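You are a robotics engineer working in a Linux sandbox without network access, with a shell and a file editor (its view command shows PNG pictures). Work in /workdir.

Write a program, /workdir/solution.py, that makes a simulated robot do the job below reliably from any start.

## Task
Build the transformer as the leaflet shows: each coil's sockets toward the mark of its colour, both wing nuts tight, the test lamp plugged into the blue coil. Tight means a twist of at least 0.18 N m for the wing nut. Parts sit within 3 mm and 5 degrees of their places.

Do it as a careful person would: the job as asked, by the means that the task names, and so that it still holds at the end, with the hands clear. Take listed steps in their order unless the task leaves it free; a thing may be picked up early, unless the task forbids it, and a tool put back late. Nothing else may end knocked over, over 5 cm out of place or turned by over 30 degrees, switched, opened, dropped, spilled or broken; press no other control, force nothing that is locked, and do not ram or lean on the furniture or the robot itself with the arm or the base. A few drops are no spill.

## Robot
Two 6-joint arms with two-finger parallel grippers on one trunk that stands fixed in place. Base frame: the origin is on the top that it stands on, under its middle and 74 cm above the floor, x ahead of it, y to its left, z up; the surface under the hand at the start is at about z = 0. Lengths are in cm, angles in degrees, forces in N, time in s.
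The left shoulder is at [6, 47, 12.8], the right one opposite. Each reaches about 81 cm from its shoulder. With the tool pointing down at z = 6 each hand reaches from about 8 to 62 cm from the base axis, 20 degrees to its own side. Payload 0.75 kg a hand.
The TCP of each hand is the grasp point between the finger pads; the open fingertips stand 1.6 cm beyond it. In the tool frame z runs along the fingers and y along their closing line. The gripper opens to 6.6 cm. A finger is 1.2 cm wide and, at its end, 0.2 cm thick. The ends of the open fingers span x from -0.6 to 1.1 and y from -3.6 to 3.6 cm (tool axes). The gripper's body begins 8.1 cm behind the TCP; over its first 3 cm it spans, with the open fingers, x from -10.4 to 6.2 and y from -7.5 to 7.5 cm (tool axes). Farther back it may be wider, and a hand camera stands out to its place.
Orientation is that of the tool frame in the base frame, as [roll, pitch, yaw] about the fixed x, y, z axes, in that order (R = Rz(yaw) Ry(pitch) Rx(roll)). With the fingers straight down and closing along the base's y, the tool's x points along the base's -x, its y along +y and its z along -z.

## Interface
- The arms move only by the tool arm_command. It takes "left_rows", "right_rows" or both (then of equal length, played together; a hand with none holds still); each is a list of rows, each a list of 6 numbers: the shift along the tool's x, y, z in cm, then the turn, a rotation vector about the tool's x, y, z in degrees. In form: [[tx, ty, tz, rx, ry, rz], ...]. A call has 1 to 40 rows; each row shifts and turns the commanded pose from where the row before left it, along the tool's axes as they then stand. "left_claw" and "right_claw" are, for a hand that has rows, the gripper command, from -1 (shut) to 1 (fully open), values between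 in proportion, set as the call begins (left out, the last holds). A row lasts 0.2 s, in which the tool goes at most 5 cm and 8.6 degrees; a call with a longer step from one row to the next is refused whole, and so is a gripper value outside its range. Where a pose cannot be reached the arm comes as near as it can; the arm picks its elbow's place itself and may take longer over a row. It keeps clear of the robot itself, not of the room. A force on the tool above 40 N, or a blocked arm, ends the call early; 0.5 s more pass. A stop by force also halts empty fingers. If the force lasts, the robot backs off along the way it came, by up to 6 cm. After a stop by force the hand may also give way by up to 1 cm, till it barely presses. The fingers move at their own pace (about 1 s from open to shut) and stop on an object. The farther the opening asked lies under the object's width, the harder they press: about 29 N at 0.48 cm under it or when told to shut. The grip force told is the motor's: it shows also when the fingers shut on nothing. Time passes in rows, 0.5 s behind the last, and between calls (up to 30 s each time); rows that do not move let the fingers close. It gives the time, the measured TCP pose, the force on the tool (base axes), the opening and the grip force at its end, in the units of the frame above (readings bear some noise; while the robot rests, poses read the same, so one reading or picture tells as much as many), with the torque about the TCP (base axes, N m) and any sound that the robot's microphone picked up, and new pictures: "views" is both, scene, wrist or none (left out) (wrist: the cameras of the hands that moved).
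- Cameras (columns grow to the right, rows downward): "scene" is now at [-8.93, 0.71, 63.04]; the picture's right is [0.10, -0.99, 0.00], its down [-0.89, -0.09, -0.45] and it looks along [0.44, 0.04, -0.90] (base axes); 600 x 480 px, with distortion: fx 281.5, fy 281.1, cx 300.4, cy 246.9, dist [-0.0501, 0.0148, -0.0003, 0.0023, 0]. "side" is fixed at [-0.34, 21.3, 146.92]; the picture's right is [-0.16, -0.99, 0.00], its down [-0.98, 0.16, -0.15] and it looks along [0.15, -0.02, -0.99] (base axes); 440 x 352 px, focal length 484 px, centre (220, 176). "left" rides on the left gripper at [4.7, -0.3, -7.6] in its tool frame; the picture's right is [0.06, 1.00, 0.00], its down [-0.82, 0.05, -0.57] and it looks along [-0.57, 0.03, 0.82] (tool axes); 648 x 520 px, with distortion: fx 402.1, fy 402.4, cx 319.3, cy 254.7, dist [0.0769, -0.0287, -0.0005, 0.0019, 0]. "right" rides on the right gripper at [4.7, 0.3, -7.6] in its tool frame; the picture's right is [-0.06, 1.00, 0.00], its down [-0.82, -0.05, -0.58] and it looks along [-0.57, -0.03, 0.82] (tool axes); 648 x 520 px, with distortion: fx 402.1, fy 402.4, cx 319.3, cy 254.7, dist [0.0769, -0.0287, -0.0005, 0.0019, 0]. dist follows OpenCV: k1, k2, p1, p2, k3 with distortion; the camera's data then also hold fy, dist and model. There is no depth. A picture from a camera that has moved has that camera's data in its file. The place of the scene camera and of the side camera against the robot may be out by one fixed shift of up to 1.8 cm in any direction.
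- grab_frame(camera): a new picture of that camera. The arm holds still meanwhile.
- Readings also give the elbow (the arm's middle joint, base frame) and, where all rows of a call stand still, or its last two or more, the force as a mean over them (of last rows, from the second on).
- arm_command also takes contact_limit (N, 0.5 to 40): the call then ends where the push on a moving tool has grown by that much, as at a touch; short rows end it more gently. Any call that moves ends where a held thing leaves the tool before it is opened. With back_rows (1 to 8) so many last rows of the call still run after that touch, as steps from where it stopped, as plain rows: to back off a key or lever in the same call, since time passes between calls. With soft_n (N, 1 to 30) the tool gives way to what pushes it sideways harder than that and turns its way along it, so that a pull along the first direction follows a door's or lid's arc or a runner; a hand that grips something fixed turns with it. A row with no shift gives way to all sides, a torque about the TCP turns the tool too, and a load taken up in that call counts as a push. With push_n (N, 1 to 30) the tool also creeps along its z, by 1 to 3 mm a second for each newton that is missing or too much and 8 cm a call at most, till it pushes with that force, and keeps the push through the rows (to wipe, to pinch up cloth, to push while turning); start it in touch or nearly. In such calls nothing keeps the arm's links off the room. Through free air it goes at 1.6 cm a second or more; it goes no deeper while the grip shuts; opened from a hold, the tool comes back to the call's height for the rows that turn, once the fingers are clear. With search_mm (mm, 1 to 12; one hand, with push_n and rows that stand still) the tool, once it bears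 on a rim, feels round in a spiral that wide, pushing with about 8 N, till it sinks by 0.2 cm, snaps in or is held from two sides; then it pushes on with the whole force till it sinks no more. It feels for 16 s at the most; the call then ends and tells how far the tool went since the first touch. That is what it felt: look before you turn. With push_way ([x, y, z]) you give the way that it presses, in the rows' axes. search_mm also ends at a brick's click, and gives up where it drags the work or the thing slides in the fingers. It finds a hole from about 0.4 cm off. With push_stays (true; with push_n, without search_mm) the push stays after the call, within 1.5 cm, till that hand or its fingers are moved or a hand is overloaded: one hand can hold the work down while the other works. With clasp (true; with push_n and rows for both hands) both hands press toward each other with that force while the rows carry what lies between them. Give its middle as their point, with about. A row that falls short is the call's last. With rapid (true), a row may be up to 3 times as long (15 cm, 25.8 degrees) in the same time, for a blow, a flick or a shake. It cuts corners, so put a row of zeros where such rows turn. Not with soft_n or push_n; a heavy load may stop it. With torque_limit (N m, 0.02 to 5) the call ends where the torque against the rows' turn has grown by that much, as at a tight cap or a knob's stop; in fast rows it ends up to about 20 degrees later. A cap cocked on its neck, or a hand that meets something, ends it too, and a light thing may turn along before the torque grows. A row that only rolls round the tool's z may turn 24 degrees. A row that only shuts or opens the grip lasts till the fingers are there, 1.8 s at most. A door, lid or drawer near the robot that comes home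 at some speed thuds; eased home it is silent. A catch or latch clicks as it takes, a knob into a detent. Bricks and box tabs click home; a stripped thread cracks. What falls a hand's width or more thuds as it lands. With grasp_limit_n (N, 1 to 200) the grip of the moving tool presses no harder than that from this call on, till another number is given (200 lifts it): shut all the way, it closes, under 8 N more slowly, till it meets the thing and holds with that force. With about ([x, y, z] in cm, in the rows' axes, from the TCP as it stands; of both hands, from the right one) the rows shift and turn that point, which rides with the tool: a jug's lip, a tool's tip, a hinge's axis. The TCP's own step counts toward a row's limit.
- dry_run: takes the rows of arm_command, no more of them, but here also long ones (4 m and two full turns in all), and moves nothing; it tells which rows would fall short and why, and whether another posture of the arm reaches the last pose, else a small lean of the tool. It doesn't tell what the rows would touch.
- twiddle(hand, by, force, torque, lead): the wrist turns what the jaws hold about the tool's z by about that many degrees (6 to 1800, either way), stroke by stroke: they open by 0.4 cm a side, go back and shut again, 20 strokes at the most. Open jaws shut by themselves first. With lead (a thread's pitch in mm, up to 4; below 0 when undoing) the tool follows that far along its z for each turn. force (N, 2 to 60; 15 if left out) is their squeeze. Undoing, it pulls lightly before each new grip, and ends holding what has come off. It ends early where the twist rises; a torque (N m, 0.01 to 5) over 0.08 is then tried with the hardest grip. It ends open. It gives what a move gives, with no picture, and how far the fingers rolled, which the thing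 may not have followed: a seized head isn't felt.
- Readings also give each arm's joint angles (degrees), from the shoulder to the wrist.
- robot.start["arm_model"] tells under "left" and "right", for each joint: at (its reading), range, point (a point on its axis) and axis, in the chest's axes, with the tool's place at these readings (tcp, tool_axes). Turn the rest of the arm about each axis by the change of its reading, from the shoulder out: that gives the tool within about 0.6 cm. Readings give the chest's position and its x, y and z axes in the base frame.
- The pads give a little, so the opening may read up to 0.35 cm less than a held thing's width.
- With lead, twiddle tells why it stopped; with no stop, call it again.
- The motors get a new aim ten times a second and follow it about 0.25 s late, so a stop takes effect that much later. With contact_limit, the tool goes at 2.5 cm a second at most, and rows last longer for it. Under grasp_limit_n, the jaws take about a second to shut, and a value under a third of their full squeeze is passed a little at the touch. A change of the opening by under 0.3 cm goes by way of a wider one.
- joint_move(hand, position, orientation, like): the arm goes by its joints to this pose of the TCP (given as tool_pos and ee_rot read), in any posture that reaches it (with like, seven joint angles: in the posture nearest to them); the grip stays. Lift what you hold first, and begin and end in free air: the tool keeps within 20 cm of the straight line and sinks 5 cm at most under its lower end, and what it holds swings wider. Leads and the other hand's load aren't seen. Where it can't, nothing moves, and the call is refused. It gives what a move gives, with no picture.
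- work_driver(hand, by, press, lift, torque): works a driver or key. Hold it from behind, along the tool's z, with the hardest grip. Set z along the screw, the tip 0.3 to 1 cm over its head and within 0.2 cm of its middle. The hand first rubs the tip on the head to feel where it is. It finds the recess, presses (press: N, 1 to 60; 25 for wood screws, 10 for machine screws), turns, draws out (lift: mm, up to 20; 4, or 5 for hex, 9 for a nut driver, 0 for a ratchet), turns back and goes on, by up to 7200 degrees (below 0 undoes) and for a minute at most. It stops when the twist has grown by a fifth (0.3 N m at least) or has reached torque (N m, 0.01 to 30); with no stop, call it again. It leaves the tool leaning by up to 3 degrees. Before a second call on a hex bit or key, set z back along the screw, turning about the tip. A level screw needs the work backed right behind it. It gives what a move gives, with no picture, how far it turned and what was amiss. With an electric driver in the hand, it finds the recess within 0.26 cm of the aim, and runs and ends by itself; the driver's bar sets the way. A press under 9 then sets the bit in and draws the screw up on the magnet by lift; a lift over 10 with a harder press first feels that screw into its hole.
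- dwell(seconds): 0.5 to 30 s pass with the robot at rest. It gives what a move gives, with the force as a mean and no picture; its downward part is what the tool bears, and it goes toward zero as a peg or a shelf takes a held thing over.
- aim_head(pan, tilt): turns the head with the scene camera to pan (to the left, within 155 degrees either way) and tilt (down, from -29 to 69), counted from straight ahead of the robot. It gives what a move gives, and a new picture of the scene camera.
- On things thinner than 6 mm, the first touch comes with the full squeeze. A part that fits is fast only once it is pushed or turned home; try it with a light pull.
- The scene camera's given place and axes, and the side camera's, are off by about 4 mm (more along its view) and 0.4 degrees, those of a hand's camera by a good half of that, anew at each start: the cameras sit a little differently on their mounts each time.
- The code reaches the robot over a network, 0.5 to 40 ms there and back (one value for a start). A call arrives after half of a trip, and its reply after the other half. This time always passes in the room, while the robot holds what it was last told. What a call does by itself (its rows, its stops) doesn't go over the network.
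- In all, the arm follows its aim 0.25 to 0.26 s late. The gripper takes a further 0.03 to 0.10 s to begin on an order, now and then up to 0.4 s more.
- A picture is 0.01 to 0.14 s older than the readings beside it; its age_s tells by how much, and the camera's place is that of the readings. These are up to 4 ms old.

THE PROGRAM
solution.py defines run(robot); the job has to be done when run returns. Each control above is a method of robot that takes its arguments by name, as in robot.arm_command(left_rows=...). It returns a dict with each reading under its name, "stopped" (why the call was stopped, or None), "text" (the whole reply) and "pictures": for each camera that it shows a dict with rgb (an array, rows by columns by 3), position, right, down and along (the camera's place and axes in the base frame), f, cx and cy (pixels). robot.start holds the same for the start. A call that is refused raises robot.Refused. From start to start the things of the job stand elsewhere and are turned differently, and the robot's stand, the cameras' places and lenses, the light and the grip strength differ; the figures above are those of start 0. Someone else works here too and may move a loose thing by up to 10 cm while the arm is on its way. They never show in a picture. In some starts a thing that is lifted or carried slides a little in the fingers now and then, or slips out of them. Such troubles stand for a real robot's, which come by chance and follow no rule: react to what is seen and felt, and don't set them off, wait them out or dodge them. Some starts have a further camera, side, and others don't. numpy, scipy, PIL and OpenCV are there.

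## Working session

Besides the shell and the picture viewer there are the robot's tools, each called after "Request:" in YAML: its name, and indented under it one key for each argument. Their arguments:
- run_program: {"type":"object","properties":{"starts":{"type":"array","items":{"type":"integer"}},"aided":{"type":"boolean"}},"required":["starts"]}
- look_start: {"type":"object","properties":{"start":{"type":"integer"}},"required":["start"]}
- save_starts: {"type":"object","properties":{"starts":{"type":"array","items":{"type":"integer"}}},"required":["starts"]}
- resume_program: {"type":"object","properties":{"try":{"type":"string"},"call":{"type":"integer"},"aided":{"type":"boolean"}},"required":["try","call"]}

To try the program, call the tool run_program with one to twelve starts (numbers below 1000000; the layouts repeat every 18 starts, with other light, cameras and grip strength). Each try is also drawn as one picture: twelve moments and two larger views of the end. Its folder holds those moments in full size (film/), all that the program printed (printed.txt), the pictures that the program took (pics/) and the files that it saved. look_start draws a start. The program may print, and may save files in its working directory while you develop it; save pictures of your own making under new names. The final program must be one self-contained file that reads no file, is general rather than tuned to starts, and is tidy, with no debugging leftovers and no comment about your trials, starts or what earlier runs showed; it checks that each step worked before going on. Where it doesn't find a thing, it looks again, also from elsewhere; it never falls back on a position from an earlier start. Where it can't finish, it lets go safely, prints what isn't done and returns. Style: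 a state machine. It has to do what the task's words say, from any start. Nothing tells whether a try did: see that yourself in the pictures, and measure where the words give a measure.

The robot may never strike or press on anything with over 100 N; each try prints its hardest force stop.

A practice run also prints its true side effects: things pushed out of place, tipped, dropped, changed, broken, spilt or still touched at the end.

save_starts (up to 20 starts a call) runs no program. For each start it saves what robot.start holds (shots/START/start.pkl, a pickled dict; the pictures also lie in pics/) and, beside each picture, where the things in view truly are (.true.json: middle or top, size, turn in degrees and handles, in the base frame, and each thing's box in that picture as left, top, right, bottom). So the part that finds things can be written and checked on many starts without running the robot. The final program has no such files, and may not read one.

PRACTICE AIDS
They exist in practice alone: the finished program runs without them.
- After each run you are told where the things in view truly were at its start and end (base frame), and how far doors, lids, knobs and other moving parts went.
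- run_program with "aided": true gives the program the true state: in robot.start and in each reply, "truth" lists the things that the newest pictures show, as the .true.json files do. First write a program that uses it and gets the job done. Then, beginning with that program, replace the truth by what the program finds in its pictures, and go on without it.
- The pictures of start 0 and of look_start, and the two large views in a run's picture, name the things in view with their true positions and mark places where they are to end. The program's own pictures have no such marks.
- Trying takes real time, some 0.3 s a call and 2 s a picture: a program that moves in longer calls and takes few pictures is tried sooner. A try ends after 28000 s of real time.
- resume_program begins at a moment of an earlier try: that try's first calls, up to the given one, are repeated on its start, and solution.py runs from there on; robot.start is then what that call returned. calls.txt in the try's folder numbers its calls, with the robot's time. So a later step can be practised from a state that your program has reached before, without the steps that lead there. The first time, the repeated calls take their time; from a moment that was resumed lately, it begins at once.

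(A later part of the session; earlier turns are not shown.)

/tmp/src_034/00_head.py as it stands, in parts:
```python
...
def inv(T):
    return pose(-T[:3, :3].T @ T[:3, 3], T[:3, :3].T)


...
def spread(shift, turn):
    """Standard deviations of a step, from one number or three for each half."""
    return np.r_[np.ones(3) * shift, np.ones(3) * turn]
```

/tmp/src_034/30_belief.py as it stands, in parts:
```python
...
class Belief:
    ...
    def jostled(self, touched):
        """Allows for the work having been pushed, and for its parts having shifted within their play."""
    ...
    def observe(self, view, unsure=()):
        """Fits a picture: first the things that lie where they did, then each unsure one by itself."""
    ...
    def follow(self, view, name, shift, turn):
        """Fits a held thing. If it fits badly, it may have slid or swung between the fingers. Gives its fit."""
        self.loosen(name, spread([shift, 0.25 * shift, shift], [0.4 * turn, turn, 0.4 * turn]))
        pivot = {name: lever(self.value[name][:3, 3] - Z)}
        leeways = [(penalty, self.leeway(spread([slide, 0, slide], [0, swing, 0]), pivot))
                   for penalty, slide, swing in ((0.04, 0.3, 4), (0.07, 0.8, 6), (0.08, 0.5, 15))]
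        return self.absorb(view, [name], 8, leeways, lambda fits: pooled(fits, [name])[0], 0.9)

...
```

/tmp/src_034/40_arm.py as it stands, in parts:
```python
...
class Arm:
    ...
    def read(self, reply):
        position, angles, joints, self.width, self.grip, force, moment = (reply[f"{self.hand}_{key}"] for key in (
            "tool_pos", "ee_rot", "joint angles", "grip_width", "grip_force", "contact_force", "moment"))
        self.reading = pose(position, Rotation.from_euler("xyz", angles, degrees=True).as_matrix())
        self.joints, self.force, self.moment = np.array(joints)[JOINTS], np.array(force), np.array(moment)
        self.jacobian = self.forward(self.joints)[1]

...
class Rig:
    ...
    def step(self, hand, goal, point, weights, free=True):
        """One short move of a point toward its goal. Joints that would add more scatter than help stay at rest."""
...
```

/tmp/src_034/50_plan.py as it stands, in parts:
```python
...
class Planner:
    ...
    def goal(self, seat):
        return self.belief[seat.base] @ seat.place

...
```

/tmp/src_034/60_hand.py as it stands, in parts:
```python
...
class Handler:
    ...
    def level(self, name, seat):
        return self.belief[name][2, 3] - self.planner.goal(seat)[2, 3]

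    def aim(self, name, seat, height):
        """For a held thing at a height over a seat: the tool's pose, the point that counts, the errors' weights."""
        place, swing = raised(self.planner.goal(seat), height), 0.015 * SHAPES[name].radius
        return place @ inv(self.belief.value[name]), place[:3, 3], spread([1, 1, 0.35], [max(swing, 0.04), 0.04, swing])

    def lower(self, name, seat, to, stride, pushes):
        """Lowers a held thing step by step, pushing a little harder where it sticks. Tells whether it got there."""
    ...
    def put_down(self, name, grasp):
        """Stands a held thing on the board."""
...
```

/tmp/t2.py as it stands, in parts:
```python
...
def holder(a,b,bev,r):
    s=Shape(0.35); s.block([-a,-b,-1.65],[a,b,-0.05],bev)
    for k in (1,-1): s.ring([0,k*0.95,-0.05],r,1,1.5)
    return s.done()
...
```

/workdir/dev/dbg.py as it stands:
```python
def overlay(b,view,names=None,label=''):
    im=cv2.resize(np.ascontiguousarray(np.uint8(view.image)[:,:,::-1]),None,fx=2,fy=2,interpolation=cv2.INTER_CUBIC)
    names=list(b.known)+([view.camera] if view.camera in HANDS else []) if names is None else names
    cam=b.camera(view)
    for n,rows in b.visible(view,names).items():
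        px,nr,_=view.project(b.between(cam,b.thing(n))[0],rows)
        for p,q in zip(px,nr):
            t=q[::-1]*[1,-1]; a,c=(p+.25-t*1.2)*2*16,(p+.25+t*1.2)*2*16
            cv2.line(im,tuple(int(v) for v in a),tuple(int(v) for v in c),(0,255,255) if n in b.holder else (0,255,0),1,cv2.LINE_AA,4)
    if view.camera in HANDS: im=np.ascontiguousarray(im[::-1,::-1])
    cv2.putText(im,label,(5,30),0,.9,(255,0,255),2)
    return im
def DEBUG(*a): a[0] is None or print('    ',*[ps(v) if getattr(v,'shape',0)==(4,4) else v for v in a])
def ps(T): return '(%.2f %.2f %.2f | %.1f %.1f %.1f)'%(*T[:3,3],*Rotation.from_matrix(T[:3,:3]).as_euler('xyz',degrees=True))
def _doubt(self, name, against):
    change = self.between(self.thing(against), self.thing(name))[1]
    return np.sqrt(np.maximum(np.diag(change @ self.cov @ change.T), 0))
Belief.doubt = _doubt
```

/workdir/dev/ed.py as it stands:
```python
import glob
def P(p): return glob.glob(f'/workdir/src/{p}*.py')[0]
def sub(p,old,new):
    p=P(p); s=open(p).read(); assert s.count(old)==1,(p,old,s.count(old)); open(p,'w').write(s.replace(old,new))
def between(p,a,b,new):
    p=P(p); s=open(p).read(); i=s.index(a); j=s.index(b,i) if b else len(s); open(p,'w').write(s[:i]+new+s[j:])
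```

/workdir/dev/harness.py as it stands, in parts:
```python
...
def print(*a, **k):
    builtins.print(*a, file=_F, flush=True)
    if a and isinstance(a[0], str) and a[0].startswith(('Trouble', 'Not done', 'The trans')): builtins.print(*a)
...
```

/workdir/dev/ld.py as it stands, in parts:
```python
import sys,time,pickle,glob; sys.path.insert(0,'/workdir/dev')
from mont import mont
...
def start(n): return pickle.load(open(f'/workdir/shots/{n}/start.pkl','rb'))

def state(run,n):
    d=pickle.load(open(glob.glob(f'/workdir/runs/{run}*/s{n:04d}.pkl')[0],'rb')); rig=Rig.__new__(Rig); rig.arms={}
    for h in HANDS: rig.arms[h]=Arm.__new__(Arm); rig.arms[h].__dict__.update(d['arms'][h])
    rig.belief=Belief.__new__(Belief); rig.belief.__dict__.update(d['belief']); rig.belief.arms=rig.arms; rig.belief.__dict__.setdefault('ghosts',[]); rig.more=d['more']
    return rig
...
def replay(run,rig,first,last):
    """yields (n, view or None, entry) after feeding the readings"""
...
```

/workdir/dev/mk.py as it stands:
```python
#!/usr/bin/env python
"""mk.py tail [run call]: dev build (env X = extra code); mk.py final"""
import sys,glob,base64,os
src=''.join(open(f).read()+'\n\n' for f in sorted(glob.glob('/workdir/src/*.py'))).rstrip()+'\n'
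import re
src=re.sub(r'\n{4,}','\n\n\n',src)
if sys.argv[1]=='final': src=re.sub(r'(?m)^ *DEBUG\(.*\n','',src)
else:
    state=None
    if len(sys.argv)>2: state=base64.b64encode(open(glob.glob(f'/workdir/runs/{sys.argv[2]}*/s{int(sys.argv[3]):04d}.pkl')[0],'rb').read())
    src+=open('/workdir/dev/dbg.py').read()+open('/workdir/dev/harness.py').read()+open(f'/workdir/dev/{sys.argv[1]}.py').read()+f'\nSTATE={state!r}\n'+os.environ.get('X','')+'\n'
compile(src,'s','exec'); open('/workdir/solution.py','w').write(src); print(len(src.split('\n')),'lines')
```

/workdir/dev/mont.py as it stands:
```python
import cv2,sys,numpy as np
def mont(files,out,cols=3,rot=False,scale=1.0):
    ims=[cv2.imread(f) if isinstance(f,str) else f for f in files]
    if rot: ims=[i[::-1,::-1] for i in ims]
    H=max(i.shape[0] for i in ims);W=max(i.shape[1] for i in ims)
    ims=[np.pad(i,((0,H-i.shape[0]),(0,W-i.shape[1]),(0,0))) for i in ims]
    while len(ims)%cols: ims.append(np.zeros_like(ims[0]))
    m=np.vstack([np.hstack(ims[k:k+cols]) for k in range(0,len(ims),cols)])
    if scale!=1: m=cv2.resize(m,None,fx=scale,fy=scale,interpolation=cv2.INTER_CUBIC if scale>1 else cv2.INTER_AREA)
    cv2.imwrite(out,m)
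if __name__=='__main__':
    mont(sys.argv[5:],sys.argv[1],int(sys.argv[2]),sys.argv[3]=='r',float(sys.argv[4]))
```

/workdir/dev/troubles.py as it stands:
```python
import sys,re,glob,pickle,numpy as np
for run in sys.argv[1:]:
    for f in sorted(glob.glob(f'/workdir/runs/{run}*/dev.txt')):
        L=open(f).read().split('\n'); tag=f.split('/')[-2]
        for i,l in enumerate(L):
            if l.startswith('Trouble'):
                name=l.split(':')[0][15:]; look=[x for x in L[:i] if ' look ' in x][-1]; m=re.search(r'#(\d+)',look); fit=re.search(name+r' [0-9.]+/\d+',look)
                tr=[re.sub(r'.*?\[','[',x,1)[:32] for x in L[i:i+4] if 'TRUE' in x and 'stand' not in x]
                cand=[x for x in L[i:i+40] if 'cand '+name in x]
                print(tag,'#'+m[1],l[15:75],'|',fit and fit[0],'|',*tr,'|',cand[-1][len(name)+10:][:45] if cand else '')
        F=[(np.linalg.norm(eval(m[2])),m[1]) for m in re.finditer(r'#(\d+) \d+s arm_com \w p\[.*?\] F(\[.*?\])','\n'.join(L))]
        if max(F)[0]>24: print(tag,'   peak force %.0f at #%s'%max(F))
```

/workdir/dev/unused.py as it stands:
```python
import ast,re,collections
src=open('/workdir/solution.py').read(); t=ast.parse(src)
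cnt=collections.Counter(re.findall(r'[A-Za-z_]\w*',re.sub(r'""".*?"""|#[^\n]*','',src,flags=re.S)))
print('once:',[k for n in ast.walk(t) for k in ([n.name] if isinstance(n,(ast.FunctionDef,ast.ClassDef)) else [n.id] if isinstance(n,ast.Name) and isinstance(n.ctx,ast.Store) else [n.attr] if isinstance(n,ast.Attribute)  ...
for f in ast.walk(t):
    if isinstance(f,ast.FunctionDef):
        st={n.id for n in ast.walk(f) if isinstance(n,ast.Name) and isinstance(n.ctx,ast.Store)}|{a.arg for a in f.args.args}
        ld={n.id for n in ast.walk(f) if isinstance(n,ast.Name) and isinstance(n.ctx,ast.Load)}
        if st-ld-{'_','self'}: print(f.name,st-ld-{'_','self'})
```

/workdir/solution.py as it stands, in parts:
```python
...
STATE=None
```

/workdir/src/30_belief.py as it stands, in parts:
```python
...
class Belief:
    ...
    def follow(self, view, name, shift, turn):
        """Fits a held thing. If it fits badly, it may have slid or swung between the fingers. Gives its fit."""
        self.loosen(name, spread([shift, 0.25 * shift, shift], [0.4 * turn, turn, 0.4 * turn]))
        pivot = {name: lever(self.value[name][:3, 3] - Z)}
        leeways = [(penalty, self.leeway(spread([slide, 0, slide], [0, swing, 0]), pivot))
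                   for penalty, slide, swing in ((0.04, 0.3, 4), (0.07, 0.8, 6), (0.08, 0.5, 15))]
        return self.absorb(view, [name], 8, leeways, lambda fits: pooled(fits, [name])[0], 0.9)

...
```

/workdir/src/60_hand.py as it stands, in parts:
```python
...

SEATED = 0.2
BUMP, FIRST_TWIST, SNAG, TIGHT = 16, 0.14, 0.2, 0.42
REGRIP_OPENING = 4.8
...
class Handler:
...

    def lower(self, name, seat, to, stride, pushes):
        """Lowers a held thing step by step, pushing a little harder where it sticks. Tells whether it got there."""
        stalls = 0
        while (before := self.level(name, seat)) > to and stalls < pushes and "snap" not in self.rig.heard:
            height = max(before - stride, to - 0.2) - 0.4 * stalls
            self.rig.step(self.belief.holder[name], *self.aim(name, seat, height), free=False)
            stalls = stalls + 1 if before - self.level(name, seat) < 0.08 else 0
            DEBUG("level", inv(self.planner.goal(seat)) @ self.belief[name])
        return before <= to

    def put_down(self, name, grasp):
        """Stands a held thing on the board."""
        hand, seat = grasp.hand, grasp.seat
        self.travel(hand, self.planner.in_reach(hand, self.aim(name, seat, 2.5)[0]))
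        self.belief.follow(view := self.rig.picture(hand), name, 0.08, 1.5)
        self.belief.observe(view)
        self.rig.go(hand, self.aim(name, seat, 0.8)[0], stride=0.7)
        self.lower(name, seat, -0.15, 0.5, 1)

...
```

```bash
cd /workdir; cat > /tmp/e.py <<'E'
from ed import *
sub('30','spread([slide, 0, slide], [0, swing, 0]), pivot))','spread([slide, 0, slide], [1.5, swing, 0]), pivot))')
between('60','    def lower(self','    def put_down(self','''    def lower(self, name, seat, to, stride, pushes):
        """Lowers a held thing step by step, pushing a little harder where it sticks. Tells whether it got there.

        It stops when the thing pries the fingers apart, for then it has caught on something and is tipping.
        """
        hand = self.belief.holder[name]
        stalls, widest = 0, self.arms[hand].width + PRIED
        while (before := self.level(name, seat)) > to and stalls < pushes and "snap" not in self.rig.heard:
            height = max(before - stride, to - 0.2) - 0.4 * stalls
            self.rig.step(hand, *self.aim(name, seat, height), free=False)
            stalls = stalls + 1 if before - self.level(name, seat) < 0.08 else 0
            DEBUG("level", inv(self.planner.goal(seat)) @ self.belief[name])
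            if self.arms[hand].width > widest:
                return False
        return before <= to

''')
sub('60','SEATED = 0.2\n','SEATED, PRIED = 0.2, 0.035\n')
E
PYTHONPATH=dev python /tmp/e.py
cat > /tmp/r.py <<'E'
import sys; sys.path.insert(0,'/workdir/dev')
from ld import *
run='034_start33'
rig=state(run,20); b=rig.belief; name='core'
for n,v,e in replay(run,rig,20,79):
    if v is None: continue
    if n in (43,63,79): b.jostled('stand')
    if v.camera=='left':
        f=b.follow(v,name,*{22:(.08,1.5),43:(.05,1),63:(.05,1),79:(.05,1)}.get(n,(.03,.4))); print(n,np.round(f[name],2),ps(b.value[name]))
    b.observe(v)
E
OPENBLAS_NUM_THREADS=1 python /tmp/r.py
cat > /tmp/pry2.py <<'E'
import re,glob,collections
C=collections.Counter()
for f in sorted(glob.glob('/workdir/runs/0[23][349]_*/dev.txt')):
    txt=open(f).read()
    for m in re.finditer(r'== STATE (\d+) plug lamp\n(.*?) look ',txt,re.S):
        w0=float(re.findall(r' w([0-9.]+) g',txt[:m.start()])[-1]); ws=[float(x) for x in re.findall(r' w([0-9.]+) g',m[2])]
        C[round(max(ws+[w0])-w0,2),len(ws)>0]+=1
print(sorted(C.items()))
E
python /tmp/pry2.py
```

```text
22 [ 0.76 60.1 ] (-0.05 -3.68 5.77 | 179.7 -0.6 -0.1)
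28 [ 0.66 60.1 ] (-0.04 -3.68 5.77 | 179.7 -0.7 -0.2)
     widened left ['core'] [0.42 0.56 0.5  0.52]
43 [ 0.65 60.6 ] (0.09 -4.15 5.43 | -174.4 -0.4 0.5)
     widened left ['core'] [0.27 0.56 0.5  0.52]
49 [ 0.65 63.6 ] (0.06 -3.69 5.88 | 179.8 0.7 0.5)
     widened left ['core'] [0.53 0.62 0.59 0.58]
63 [ 0.67 61.1 ] (0.19 -3.84 5.61 | -178.3 1.2 1.0)
     widened left ['core'] [0.41 0.58 0.55 0.54]
68 [ 0.63 63.6 ] (0.11 -3.69 5.84 | 179.8 1.5 0.8)
79 [ 0.76 63.6 ] (0.11 -3.70 5.84 | -179.9 1.3 0.6)
[((0.0, False), 25), ((0.0, True), 7)]
```

```bash
cd /workdir; sed -i "s/re.sub(r'.\*?\\\\\[','\[',x,1)/re.sub(r'.*?\\\\[','[',x,count=1)/" dev/troubles.py; python dev/mk.py job; rm -rf /tmp/src_035; cp -r src /tmp/src_035
```

```text
2088 lines
```

Request:
run_program:
  starts: [38,39,40,41,42,43,44,45,108,126,127,145]
  aided: true

```text
start 38: the program ran to its end; ended at 772 s after 503 calls; force stops 0; side effects: none; picture: runs/035_start38/film.png
truly, at the start (base frame, cm): iron core middle [35.6, 19.5, 4.6], turned -90.0 degrees; red coil middle [24.5, 22.8, 3.1], turned -82.0 degrees; blue coil middle [24.8, 14.1, 3.1], turned -96.0 degrees; iron yoke middle [38.4, -27.5, 2.0], turned -4.0 degrees; clamp bar middle [29.8, -22.5, 2.2], turned -90.0 degrees; wing nut middle [20.9, -16.0, 2.0], turned -160.0 degrees; wing nut middle [23.3, -21.2, 2.0], turned -160.0 degrees; test lamp middle [22.1, -27.5, 3.8], turned -90.0 degrees; core stand middle [25.3, -2.0, 7.2], turned -90.0 degrees; grey work board middle [30.6, -2.0, 1.3], turned -90.0 degrees; knurled nut middle [21.9, -44.5, 1.7], turned 180.0 degrees; red banana plug middle [22.0, 36.0, 0.6], turned 94.0 degrees; red patch lead middle [37.0, 38.0, 0.2]; red banana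 plug middle [22.0, 40.0, 0.6], turned 117.0 degrees; air duct middle [52.3, -45.0, 1.7], turned 0.0 degrees; yellow banana plug middle [22.0, 42.4, 0.6], turned -95.0 degrees
truly, at the end (base frame, cm): iron core middle [26.6, -2.0, 6.4], turned -90.0 degrees; red coil middle [25.3, 1.6, 6.9], turned -90.0 degrees; blue coil middle [25.3, -5.7, 6.9], turned -91.0 degrees; iron yoke middle [26.6, -2.0, 10.4], turned 90.0 degrees; clamp bar middle [26.6, -2.1, 11.8], turned 90.0 degrees; wing nut middle [26.6, 5.8, 13.2], turned -162.0 degrees; wing nut middle [26.6, -9.8, 13.2], turned 104.0 degrees; test lamp middle [22.5, -5.7, 7.7], turned -91.0 degrees; red banana plug middle [22.0, 36.0, 0.6], turned 94.0 degrees; knurled nut middle [21.9, -44.5, 1.7], turned 180.0 degrees; red patch lead middle [37.0, 38.0, 0.2]; red banana plug middle [22.0, 40.0, 0.6], turned 117.0 degrees; yellow banana plug middle [22.0, 42.4, 0.6], turned -95.0 degrees; yellow patch lead middle [37.0, 44.4, 0.2]; yellow banana plug middle [22.0, 46.4, 0.6], turned 91.0 degrees; repair board middle [40.1, -50.5, 0.5], turned 0.0 degrees
The transformer is built.

start 39: the program ran to its end; ended at 792 s after 491 calls; force stops 0; side effects: none; picture: runs/035_start39/film.png
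truly, at the start (base frame, cm): iron core middle [35.6, 19.5, 4.6], turned -90.0 degrees; red coil middle [24.5, 22.8, 3.1], turned -82.0 degrees; blue coil middle [24.8, 14.1, 3.1], turned -96.0 degrees; iron yoke middle [38.4, -27.5, 2.0], turned -4.0 degrees; clamp bar middle [29.8, -22.5, 2.2], turned -90.0 degrees; wing nut middle [20.9, -16.0, 2.0], turned -160.0 degrees; wing nut middle [23.3, -21.2, 2.0], turned -160.0 degrees; test lamp middle [22.1, -27.5, 3.8], turned -90.0 degrees; core stand middle [25.3, -2.0, 7.2], turned -90.0 degrees; grey work board middle [30.6, -2.0, 1.3], turned -90.0 degrees; red banana plug middle [22.0, 36.0, 0.6], turned 94.0 degrees; red patch lead middle [37.0, 38.0, 0.2]; knurled nut middle [21.9, -44.5, 1.7], turned 180.0 degrees; air duct middle [52.3, -45.0, 1.7], turned 0.0 degrees; red banana plug middle [22.0, 40.0, 0.6], turned 117.0 degrees; repair board middle [40.1, -50.5, 0.5], turned 0.0 degrees
truly, at the end (base frame, cm): iron core middle [26.6, -2.1, 6.4], turned -90.0 degrees; red coil middle [25.3, 1.6, 6.9], turned -90.0 degrees; blue coil middle [25.3, -5.9, 6.9], turned -89.0 degrees; iron yoke middle [26.6, -2.0, 10.4], turned -90.0 degrees; clamp bar middle [26.6, -2.1, 11.8], turned -90.0 degrees; wing nut middle [26.6, 5.8, 13.2], turned -164.0 degrees; wing nut middle [26.6, -9.8, 13.2], turned 106.0 degrees; test lamp middle [22.5, -5.9, 7.7], turned 91.0 degrees; red banana plug middle [22.0, 36.0, 0.6], turned 94.0 degrees; knurled nut middle [21.9, -44.5, 1.7], turned 180.0 degrees; red patch lead middle [37.0, 38.0, 0.2]; red banana plug middle [22.0, 40.0, 0.6], turned 117.0 degrees; yellow banana plug middle [22.0, 42.4, 0.6], turned -95.0 degrees; yellow patch lead middle [37.0, 44.4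, 0.2]; yellow banana plug middle [22.0, 46.4, 0.6], turned 91.0 degrees; repair board middle [40.1, -50.5, 0.5], turned 0.0 degrees
Trouble at the yoke: the yoke isn't where it was.
The transformer is built.

start 40: the program ran to its end; ended at 757 s after 472 calls; force stops 0; side effects: none; picture: runs/035_start40/film.png
truly, at the start (base frame, cm): iron core middle [35.6, 19.5, 4.6], turned -90.0 degrees; red coil middle [24.5, 22.8, 3.1], turned -82.0 degrees; blue coil middle [24.8, 14.1, 3.1], turned -96.0 degrees; iron yoke middle [38.4, -27.5, 2.0], turned -4.0 degrees; clamp bar middle [29.8, -22.5, 2.2], turned -90.0 degrees; wing nut middle [20.9, -16.0, 2.0], turned -160.0 degrees; wing nut middle [23.3, -21.2, 2.0], turned -160.0 degrees; test lamp middle [22.1, -27.5, 3.8], turned -90.0 degrees; core stand middle [25.3, -2.0, 7.2], turned -90.0 degrees; grey work board middle [30.6, -2.0, 1.3], turned -90.0 degrees; red banana plug middle [22.0, 36.0, 0.6], turned 94.0 degrees; red patch lead middle [37.0, 38.0, 0.2]; knurled nut middle [21.9, -44.5, 1.7], turned 180.0 degrees; red banana plug middle [22.0, 40.0, 0.6], turned 117.0 degrees; transformer leaflet middle [60.6, 36.5, 13.3], turned -90.0 degrees; air duct middle [52.3, -45.0, 1.7], turned 0.0 degrees
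truly, at the end (base frame, cm): iron core middle [26.6, -2.0, 6.4], turned -90.0 degrees; red coil middle [25.2, 1.8, 6.9], turned -90.0 degrees; blue coil middle [25.3, -5.8, 6.9], turned -90.0 degrees; iron yoke middle [26.7, -2.1, 10.4], turned -90.0 degrees; clamp bar middle [26.6, -2.0, 11.8], turned -90.0 degrees; wing nut middle [26.6, 5.8, 13.2], turned -167.0 degrees; wing nut middle [26.6, -9.8, 13.2], turned 102.0 degrees; test lamp middle [22.4, -5.8, 7.7], turned 90.0 degrees; red banana plug middle [22.0, 36.0, 0.6], turned 94.0 degrees; red patch lead middle [37.0, 38.0, 0.2]; knurled nut middle [21.9, -44.5, 1.7], turned 180.0 degrees; red banana plug middle [22.0, 40.0, 0.6], turned 117.0 degrees; yellow banana plug middle [22.0, 42.4, 0.6], turned -95.0 degrees; yellow patch lead middle [37.0, 44.4, 0.2]; yellow banana plug middle [22.0, 46.4, 0.6], turned 91.0 degrees; repair board middle [40.1, -50.5, 0.5], turned 0.0 degrees
The transformer is built.

start 41: the program ran to its end; ended at 764 s after 483 calls; force stops 0; side effects: none; picture: runs/035_start41/film.png
truly, at the start (base frame, cm): iron core middle [35.6, 19.5, 4.6], turned -90.0 degrees; red coil middle [24.5, 22.8, 3.1], turned -82.0 degrees; blue coil middle [24.8, 14.1, 3.1], turned -96.0 degrees; iron yoke middle [38.4, -27.5, 2.0], turned -4.0 degrees; clamp bar middle [29.8, -22.5, 2.2], turned -90.0 degrees; wing nut middle [20.9, -16.0, 2.0], turned -160.0 degrees; wing nut middle [23.3, -21.2, 2.0], turned -160.0 degrees; test lamp middle [22.1, -27.5, 3.8], turned -90.0 degrees; core stand middle [25.3, -2.0, 7.2], turned -90.0 degrees; grey work board middle [30.6, -2.0, 1.3], turned -90.0 degrees; red banana plug middle [22.0, 36.0, 0.6],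 turned 94.0 degrees; red patch lead middle [37.0, 38.0, 0.2]; knurled nut middle [21.9, -44.5, 1.7], turned 180.0 degrees; red banana plug middle [22.0, 40.0, 0.6], turned 117.0 degrees; yellow banana plug middle [22.0, 42.4, 0.6], turned -95.0 degrees; transformer leaflet middle [60.6, 36.5, 13.3], turned -90.0 degrees
truly, at the end (base frame, cm): iron core middle [26.6, -2.0, 6.4], turned 90.0 degrees; red coil middle [25.2, 1.6, 6.9], turned -90.0 degrees; blue coil middle [25.3, -5.8, 6.9], turned -90.0 degrees; iron yoke middle [26.6, -2.0, 10.4], turned -90.0 degrees; clamp bar middle [26.6, -2.1, 11.8], turned -90.0 degrees; wing nut middle [26.6, 5.8, 13.2], turned -164.0 degrees; wing nut middle [26.6, -9.8, 13.2], turned 102.0 degrees; test lamp middle [22.5, -5.8, 7.7], turned -90.0 degrees; red banana plug middle [22.0, 36.0, 0.6], turned 94.0 degrees; red patch lead middle [37.0, 38.0, 0.2]; knurled nut middle [21.9, -44.5, 1.7], turned 180.0 degrees; red banana plug middle [22.0, 40.0, 0.6], turned 117.0 degrees; yellow banana plug middle [22.0, 42.4, 0.6], turned -95.0 degrees; yellow patch lead middle [37.0, 44.4, 0.2]; yellow banana plug middle [22.0, 46.4, 0.6], turned 91.0 degrees; repair board middle [40.1, -50.5, 0.5], turned 0.0 degrees
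The transformer is built.

start 42: the program ran to its end; ended at 892 s after 532 calls; force stops 0; side effects: none; picture: runs/035_start42/film.png
truly, at the start (base frame, cm): iron core middle [35.6, 19.5, 4.6], turned -90.0 degrees; red coil middle [24.5, 22.8, 3.1], turned -82.0 degrees; blue coil middle [24.8, 14.1, 3.1], turned -96.0 degrees; iron yoke middle [38.4, -27.5, 2.0], turned -4.0 degrees; clamp bar middle [29.8, -22.5, 2.2], turned -90.0 degrees; wing nut middle [20.9, -16.0, 2.0], turned -160.0 degrees; wing nut middle [23.3, -21.2, 2.0], turned -160.0 degrees; test lamp middle [22.1, -27.5, 3.8], turned -90.0 degrees; core stand middle [25.3, -2.0, 7.2], turned -90.0 degrees; grey work board middle [30.6, -2.0, 1.3], turned -90.0 degrees; red banana plug middle [22.0, 36.0, 0.6], turned 94.0 degrees; red patch lead middle [37.0, 38.0, 0.2]; knurled nut middle [21.9, -44.5, 1.7], turned 180.0 degrees; red banana plug middle [22.0, 40.0, 0.6], turned 117.0 degrees; transformer leaflet middle [60.6, 36.5, 13.3], turned -90.0 degrees; yellow banana plug middle [22.0, 42.4, 0.6], turned -95.0 degrees
truly, at the end (base frame, cm): iron core middle [26.6, -2.1, 6.4], turned -90.0 degrees; red coil middle [25.2, 1.5, 6.9], turned -88.0 degrees; blue coil middle [25.3, -5.8, 6.9], turned -90.0 degrees; iron yoke middle [26.6, -2.1, 10.4], turned -90.0 degrees; clamp bar middle [26.6, -2.2, 11.8], turned -90.0 degrees; wing nut middle [26.6, 5.7, 13.2], turned 59.0 degrees; wing nut middle [26.6, -9.9, 13.2], turned 105.0 degrees; test lamp middle [22.5, -5.8, 7.7], turned -90.0 degrees; red banana plug middle [22.0, 36.0, 0.6], turned 94.0 degrees; red patch lead middle [37.0, 38.0, 0.2]; red banana plug middle [22.0, 40.0, 0.6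], turned 117.0 degrees; knurled nut middle [21.9, -44.5, 1.7], turned 180.0 degrees; yellow banana plug middle [22.0, 42.4, 0.6], turned -95.0 degrees; yellow patch lead middle [37.0, 44.4, 0.2]; yellow banana plug middle [22.0, 46.4, 0.6], turned 91.0 degrees; black banana plug middle [22.0, 48.8, 0.6], turned 112.0 degrees
Trouble at the second nut: the second nut isn't where it was.
The transformer is built.

start 43: the program ran to its end; ended at 770 s after 468 calls; force stops 0; side effects: none; picture: runs/035_start43/film.png
truly, at the start (base frame, cm): iron core middle [35.6, 19.5, 4.6], turned -90.0 degrees; red coil middle [24.5, 22.8, 3.1], turned -82.0 degrees; blue coil middle [24.8, 14.1, 3.1], turned -96.0 degrees; iron yoke middle [38.4, -27.5, 2.0], turned -4.0 degrees; clamp bar middle [29.8, -22.5, 2.2], turned -90.0 degrees; wing nut middle [20.9, -16.0, 2.0], turned -160.0 degrees; wing nut middle [23.3, -21.2, 2.0], turned -160.0 degrees; test lamp middle [22.1, -27.5, 3.8], turned -90.0 degrees; core stand middle [25.3, -2.0, 7.2], turned -90.0 degrees; grey work board middle [30.6, -2.0, 1.3], turned -90.0 degrees; knurled nut middle [21.9, -44.5, 1.7], turned 180.0 degrees; red patch lead middle [37.0, 38.0, 0.2]; air duct middle [52.3, -45.0, 1.7], turned 0.0 degrees; red banana plug middle [22.0, 36.0, 0.6], turned 94.0 degrees; repair board middle [40.1, -50.5, 0.5], turned 0.0 degrees; class computer middle [34.1, -54.0, 3.7], turned 0.0 degrees
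truly, at the end (base frame, cm): iron core middle [26.6, -2.0, 6.4], turned -90.0 degrees; red coil middle [25.3, 1.6, 6.9], turned -89.0 degrees; blue coil middle [25.3, -5.7, 6.9], turned -90.0 degrees; iron yoke middle [26.6, -2.0, 10.4], turned -90.0 degrees; clamp bar middle [26.5, -2.1, 11.8], turned 90.0 degrees; wing nut middle [26.6, 5.8, 13.2], turned -163.0 degrees; wing nut middle [26.6, -9.8, 13.2], turned 105.0 degrees; test lamp middle [22.5, -5.7, 7.7], turned 90.0 degrees; red banana plug middle [22.0, 36.0, 0.6], turned 94.0 degrees; red patch lead middle [37.0, 38.0, 0.2]; knurled nut middle [21.9, -44.5, 1.7], turned 180.0 degrees; red banana plug middle [22.0, 40.0, 0.6], turned 117.0 degrees; yellow banana plug middle [22.0, 42.4, 0.6], turned -95.0 degrees; yellow patch lead middle [37.0, 44.4, 0.2]; yellow banana plug middle [22.0, 46.4, 0.6], turned 91.0 degrees; repair board middle [40.1, -50.5, 0.5], turned 0.0 degrees
The transformer is built.

start 44: the program ran to its end; ended at 819 s after 533 calls; force stops 0; side effects: none; picture: runs/035_start44/film.png
truly, at the start (base frame, cm): iron core middle [35.6, 19.5, 4.6], turned -90.0 degrees; red coil middle [24.5, 22.8, 3.1], turned -82.0 degrees; blue coil middle [24.8, 14.1, 3.1], turned -96.0 degrees; iron yoke middle [38.4, -27.5, 2.0], turned -4.0 degrees; clamp bar middle [29.8, -22.5, 2.2], turned -90.0 degrees; wing nut middle [20.9, -16.0, 2.0], turned -160.0 degrees; wing nut middle [23.3, -21.2, 2.0], turned -160.0 degrees; test lamp middle [22.1, -27.5, 3.8], turned -90.0 degrees; core stand middle [25.3, -2.0, 7.2], turned -90.0 degrees; grey work board middle [30.6, -2.0, 1.3], turned -90.0 degrees; red banana plug middle [22.0, 36.0, 0.6], turned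 94.0 degrees; red patch lead middle [37.0, 38.0, 0.2]; knurled nut middle [21.9, -44.5, 1.7], turned 180.0 degrees; red banana plug middle [22.0, 40.0, 0.6], turned 117.0 degrees; transformer leaflet middle [60.6, 36.5, 13.3], turned -90.0 degrees; yellow banana plug middle [22.0, 42.4, 0.6], turned -95.0 degrees
truly, at the end (base frame, cm): iron core middle [26.6, -2.0, 6.4], turned 90.0 degrees; red coil middle [25.4, 1.6, 6.9], turned -90.0 degrees; blue coil middle [25.3, -5.7, 6.9], turned -92.0 degrees; iron yoke middle [26.7, -2.0, 10.4], turned -90.0 degrees; clamp bar middle [26.6, -2.1, 11.8], turned -90.0 degrees; wing nut middle [26.6, 5.8, 13.2], turned -163.0 degrees; wing nut middle [26.6, -9.8, 13.2], turned 107.0 degrees; test lamp middle [22.5, -5.6, 7.7], turned 90.0 degrees; red banana plug middle [22.0, 36.0, 0.6], turned 94.0 degrees; red patch lead middle [37.0, 38.0, 0.2]; knurled nut middle [21.9, -44.5, 1.7], turned 180.0 degrees; red banana plug middle [22.0, 40.0, 0.6], turned 117.0 degrees; yellow banana plug middle [22.0, 42.4, 0.6], turned -95.0 degrees; yellow patch lead middle [37.0, 44.4, 0.2]; yellow banana plug middle [22.0, 46.4, 0.6], turned 91.0 degrees; repair board middle [40.1, -50.5, 0.5], turned 0.0 degrees
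The transformer is built.

start 45: the program ran to its end; ended at 779 s after 491 calls; force stops 0; side effects: none; picture: runs/035_start45/film.png
truly, at the start (base frame, cm): iron core middle [35.6, 19.5, 4.6], turned -90.0 degrees; red coil middle [24.5, 22.8, 3.1], turned -82.0 degrees; blue coil middle [24.8, 14.1, 3.1], turned -96.0 degrees; iron yoke middle [38.4, -27.5, 2.0], turned -4.0 degrees; clamp bar middle [29.8, -22.5, 2.2], turned -90.0 degrees; wing nut middle [20.9, -16.0, 2.0], turned -160.0 degrees; wing nut middle [23.3, -21.2, 2.0], turned -160.0 degrees; test lamp middle [22.1, -27.5, 3.8], turned -90.0 degrees; core stand middle [25.3, -2.0, 7.2], turned -90.0 degrees; grey work board middle [30.6, -2.0, 1.3], turned -90.0 degrees; red banana plug middle [22.0, 36.0, 0.6], turned 94.0 degrees; red patch lead middle [37.0, 38.0, 0.2]; knurled nut middle [21.9, -44.5, 1.7], turned 180.0 degrees; red banana plug middle [22.0, 40.0, 0.6], turned 117.0 degrees; transformer leaflet middle [60.6, 36.5, 13.3], turned -90.0 degrees; yellow banana plug middle [22.0, 42.4, 0.6], turned -95.0 degrees
truly, at the end (base frame, cm): iron core middle [26.7, -2.1, 6.4], turned 90.0 degrees; red coil middle [25.3, 1.6, 6.9], turned -90.0 degrees; blue coil middle [25.4, -5.8, 6.9], turned -91.0 degrees; iron yoke middle [26.7, -2.1, 10.4], turned -90.0 degrees; clamp bar middle [26.6, -2.2, 11.8], turned -90.0 degrees; wing nut middle [26.6, 5.7, 13.2], turned -163.0 degrees; wing nut middle [26.6, -9.9, 13.2], turned 106.0 degrees; test lamp middle [22.5, -5.7, 7.7], turned 90.0 degrees; red banana plug middle [22.0, 36.0, 0.6], turned 94.0 degrees; red patch lead middle [37.0, 38.0, 0.2]; red banana plug middle [22.0, 40.0, 0.6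], turned 117.0 degrees; knurled nut middle [21.9, -44.5, 1.7], turned 180.0 degrees; yellow banana plug middle [22.0, 42.4, 0.6], turned -95.0 degrees; yellow patch lead middle [37.0, 44.4, 0.2]; yellow banana plug middle [22.0, 46.4, 0.6], turned 91.0 degrees; black banana plug middle [22.0, 48.8, 0.6], turned 112.0 degrees
The transformer is built.

start 108: the program ran to its end; ended at 749 s after 472 calls; force stops 0; side effects: none; picture: runs/035_start108/film.png
truly, at the start (base frame, cm): iron core middle [30.6, 24.5, 4.6], turned -90.0 degrees; red coil middle [19.5, 27.8, 3.1], turned -82.0 degrees; blue coil middle [19.8, 19.1, 3.1], turned -96.0 degrees; iron yoke middle [33.4, -22.5, 2.0], turned -4.0 degrees; clamp bar middle [24.8, -17.5, 2.2], turned -90.0 degrees; wing nut middle [15.9, -11.0, 2.0], turned -160.0 degrees; wing nut middle [18.3, -16.2, 2.0], turned -160.0 degrees; test lamp middle [17.1, -22.5, 3.8], turned -90.0 degrees; grey work board middle [25.6, 3.0, 1.3], turned -90.0 degrees; core stand middle [20.4, 3.0, 7.2], turned -90.0 degrees; red patch lead middle [32.0, 43.0, 0.2]; transformer leaflet middle [54.9, 41.2, 13.3], turned -89.0 degrees; red banana plug middle [17.0, 41.0, 0.6], turned 94.0 degrees; yellow patch lead middle [32.0, 49.4, 0.2]; red banana plug middle [17.0, 45.0, 0.6], turned 117.0 degrees; yellow banana plug middle [17.0, 47.4, 0.6], turned -95.0 degrees
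truly, at the end (base frame, cm): iron core middle [21.6, 2.9, 6.4], turned 90.0 degrees; red coil middle [20.2, 6.6, 6.9], turned -90.0 degrees; blue coil middle [20.3, -0.8, 6.9], turned -91.0 degrees; iron yoke middle [21.5, 2.9, 10.4], turned -90.0 degrees; clamp bar middle [21.5, 2.9, 11.8], turned -90.0 degrees; wing nut middle [21.6, 10.8, 13.2], turned -165.0 degrees; wing nut middle [21.6, -4.8, 13.2], turned 151.0 degrees; test lamp middle [17.4, -0.8, 7.7], turned -90.0 degrees; red banana plug middle [17.0, 41.0, 0.6], turned 94.0 degrees; knurled nut middle [16.9, -39.5, 1.7], turned 180.0 degrees; red patch lead middle [32.0, 43.0, 0.2]; red banana plug middle [17.0, 45.0, 0.6], turned 117.0 degrees; yellow banana plug middle [17.0, 47.4, 0.6], turned -95.0 degrees; yellow patch lead middle [32.0, 49.4, 0.2]; yellow banana plug middle [17.0, 51.4, 0.6], turned 91.0 degrees; repair board middle [35.1, -45.5, 0.5], turned 0.0 degrees
The transformer is built.

start 126: the program ran to its end; ended at 777 s after 490 calls; force stops 0; side effects: none; picture: runs/035_start126/film.png
truly, at the start (base frame, cm): iron core middle [30.6, 24.5, 4.6], turned -90.0 degrees; red coil middle [19.5, 27.8, 3.1], turned -82.0 degrees; blue coil middle [19.8, 19.1, 3.1], turned -96.0 degrees; iron yoke middle [33.4, -22.5, 2.0], turned -4.0 degrees; clamp bar middle [24.8, -17.5, 2.2], turned -90.0 degrees; wing nut middle [15.9, -11.0, 2.0], turned -160.0 degrees; wing nut middle [18.3, -16.2, 2.0], turned -160.0 degrees; test lamp middle [17.1, -22.5, 3.8], turned -90.0 degrees; core stand middle [20.4, 3.0, 7.2], turned -90.0 degrees; grey work board middle [25.6, 3.0, 1.3], turned -90.0 degrees; red patch lead middle [32.0, 43.0, 0.2]; red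 banana plug middle [17.0, 41.0, 0.6], turned 94.0 degrees; transformer leaflet middle [54.9, 41.2, 13.3], turned -89.0 degrees; knurled nut middle [16.9, -39.5, 1.7], turned 180.0 degrees; red banana plug middle [17.0, 45.0, 0.6], turned 117.0 degrees; yellow patch lead middle [32.0, 49.4, 0.2]
truly, at the end (base frame, cm): iron core middle [21.6, 2.9, 6.4], turned 90.0 degrees; red coil middle [20.2, 6.6, 6.9], turned -90.0 degrees; blue coil middle [20.2, -0.9, 6.9], turned -88.0 degrees; iron yoke middle [21.6, 2.9, 10.4], turned 90.0 degrees; clamp bar middle [21.5, 2.8, 11.8], turned -90.0 degrees; wing nut middle [21.6, 10.7, 13.2], turned -168.0 degrees; wing nut middle [21.6, -4.9, 13.2], turned 147.0 degrees; test lamp middle [17.4, -1.0, 7.7], turned 92.0 degrees; red banana plug middle [17.0, 41.0, 0.6], turned 94.0 degrees; red patch lead middle [32.0, 43.0, 0.2]; knurled nut middle [16.9, -39.5, 1.7], turned 180.0 degrees; red banana plug middle [17.0, 45.0, 0.6], turned 117.0 degrees; yellow banana plug middle [17.0, 47.4, 0.6], turned -95.0 degrees; yellow patch lead middle [32.0, 49.4, 0.2]; yellow banana plug middle [17.0, 51.4, 0.6], turned 91.0 degrees; repair board middle [35.1, -45.5, 0.5], turned 0.0 degrees
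Trouble at the red coil: the red coil isn't where it was.
The transformer is built.

start 127: the program ran to its end; ended at 790 s after 492 calls; force stops 0; side effects: none; picture: runs/035_start127/film.png
truly, at the start (base frame, cm): iron core middle [35.6, 24.5, 4.6], turned -90.0 degrees; red coil middle [24.5, 27.8, 3.1], turned -82.0 degrees; blue coil middle [24.8, 19.1, 3.1], turned -96.0 degrees; iron yoke middle [38.4, -22.5, 2.0], turned -4.0 degrees; clamp bar middle [29.8, -17.5, 2.2], turned -90.0 degrees; wing nut middle [20.9, -11.0, 2.0], turned -160.0 degrees; wing nut middle [23.3, -16.2, 2.0], turned -160.0 degrees; test lamp middle [22.1, -22.5, 3.8], turned -90.0 degrees; core stand middle [25.4, 3.0, 7.2], turned -90.0 degrees; grey work board middle [30.6, 3.0, 1.3], turned -90.0 degrees; knurled nut middle [21.9, -39.5, 1.7], turned 180.0 degrees; red banana plug middle [22.0, 41.0, 0.6], turned 94.0 degrees; red patch lead middle [37.0, 43.0, 0.2]; air duct middle [52.3, -40.0, 1.7], turned 0.0 degrees; red banana plug middle [22.0, 45.0, 0.6], turned 117.0 degrees; repair board middle [40.1, -45.5, 0.5], turned 0.0 degrees
truly, at the end (base frame, cm): iron core middle [26.6, 3.0, 6.4], turned 90.0 degrees; red coil middle [25.4, 6.6, 6.9], turned -90.0 degrees; blue coil middle [25.3, -0.7, 6.9], turned -91.0 degrees; iron yoke middle [26.6, 3.0, 10.4], turned -90.0 degrees; clamp bar middle [26.6, 2.9, 11.8], turned 90.0 degrees; wing nut middle [26.7, 10.8, 13.2], turned -164.0 degrees; wing nut middle [26.6, -4.8, 13.2], turned 106.0 degrees; test lamp middle [22.5, -0.6, 7.7], turned 90.0 degrees; red banana plug middle [22.0, 41.0, 0.6], turned 94.0 degrees; red patch lead middle [37.0, 43.0, 0.2]; red banana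 plug middle [22.0, 45.0, 0.6], turned 117.0 degrees; knurled nut middle [21.9, -39.5, 1.7], turned 180.0 degrees; yellow banana plug middle [22.0, 47.4, 0.6], turned -95.0 degrees; yellow patch lead middle [37.0, 49.4, 0.2]; yellow banana plug middle [22.0, 51.4, 0.6], turned 91.0 degrees; black banana plug middle [22.0, 53.8, 0.6], turned 112.0 degrees
The transformer is built.

start 145: the program ran to its end; ended at 845 s after 529 calls; force stops 0; side effects: none; picture: runs/035_start145/film.png
truly, at the start (base frame, cm): iron core middle [35.6, 24.5, 4.6], turned -90.0 degrees; red coil middle [24.5, 27.8, 3.1], turned -82.0 degrees; blue coil middle [24.8, 19.1, 3.1], turned -96.0 degrees; iron yoke middle [38.4, -22.5, 2.0], turned -4.0 degrees; clamp bar middle [29.8, -17.5, 2.2], turned -90.0 degrees; wing nut middle [20.9, -11.0, 2.0], turned -160.0 degrees; wing nut middle [23.3, -16.2, 2.0], turned -160.0 degrees; test lamp middle [22.1, -22.5, 3.8], turned -90.0 degrees; core stand middle [25.4, 3.0, 7.2], turned -90.0 degrees; grey work board middle [30.6, 3.0, 1.3], turned -90.0 degrees; red banana plug middle [22.0, 41.0, 0.6], turned 94.0 degrees; red patch lead middle [37.0, 43.0, 0.2]; red banana plug middle [22.0, 45.0, 0.6], turned 117.0 degrees; knurled nut middle [21.9, -39.5, 1.7], turned 180.0 degrees; yellow banana plug middle [22.0, 47.4, 0.6], turned -95.0 degrees; transformer leaflet middle [60.1, 39.9, 13.3], turned -90.0 degrees
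truly, at the end (base frame, cm): iron core middle [26.6, 3.0, 6.4], turned 90.0 degrees; red coil middle [25.2, 6.6, 6.9], turned -90.0 degrees; blue coil middle [25.3, -0.7, 6.9], turned -91.0 degrees; iron yoke middle [26.6, 3.0, 10.4], turned 90.0 degrees; clamp bar middle [26.5, 2.9, 11.8], turned 90.0 degrees; wing nut middle [26.6, 10.8, 13.2], turned -166.0 degrees; wing nut middle [26.6, -4.8, 13.2], turned 103.0 degrees; test lamp middle [22.5, -0.6, 7.7], turned 90.0 degrees; red banana plug middle [22.0, 41.0, 0.6], turned 94.0 degrees; red banana plug middle [22.0, 45.0, 0.6], turned 117.0 degrees; red patch lead middle [37.0, 43.0, 0.2]; knurled nut middle [21.9, -39.5, 1.7], turned 180.0 degrees; yellow banana plug middle [22.0, 47.4, 0.6], turned -95.0 degrees; yellow patch lead middle [37.0, 49.4, 0.2]; yellow banana plug middle [22.0, 51.4, 0.6], turned 91.0 degrees; black banana plug middle [22.0, 53.8, 0.6], turned 112.0 degrees
Trouble at the first nut: the first nut isn't where it was.
The transformer is built.
```

```bash
cd /workdir; ls; ls runs | tail -20; diff -r src /tmp/src_035 && echo same
```

```text
dev
pics
runs
shots
solution.py
src
start0
034_start31
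034_start32
034_start33
034_start34
034_start35
034_start72
034_start90
034_start91
035_start108
035_start126
035_start127
035_start145
035_start38
035_start39
035_start40
035_start41
035_start42
035_start43
035_start44
035_start45
same
```

```bash
cd /workdir; python dev/mk.py final; wc -l solution.py; awk 'length>120' solution.py | wc -l; python dev/unused.py; grep -n -i "debug\|truth\|open(" solution.py | head
```

```text
1953 lines
1952 solution.py
0
once: ['__getitem__']
```

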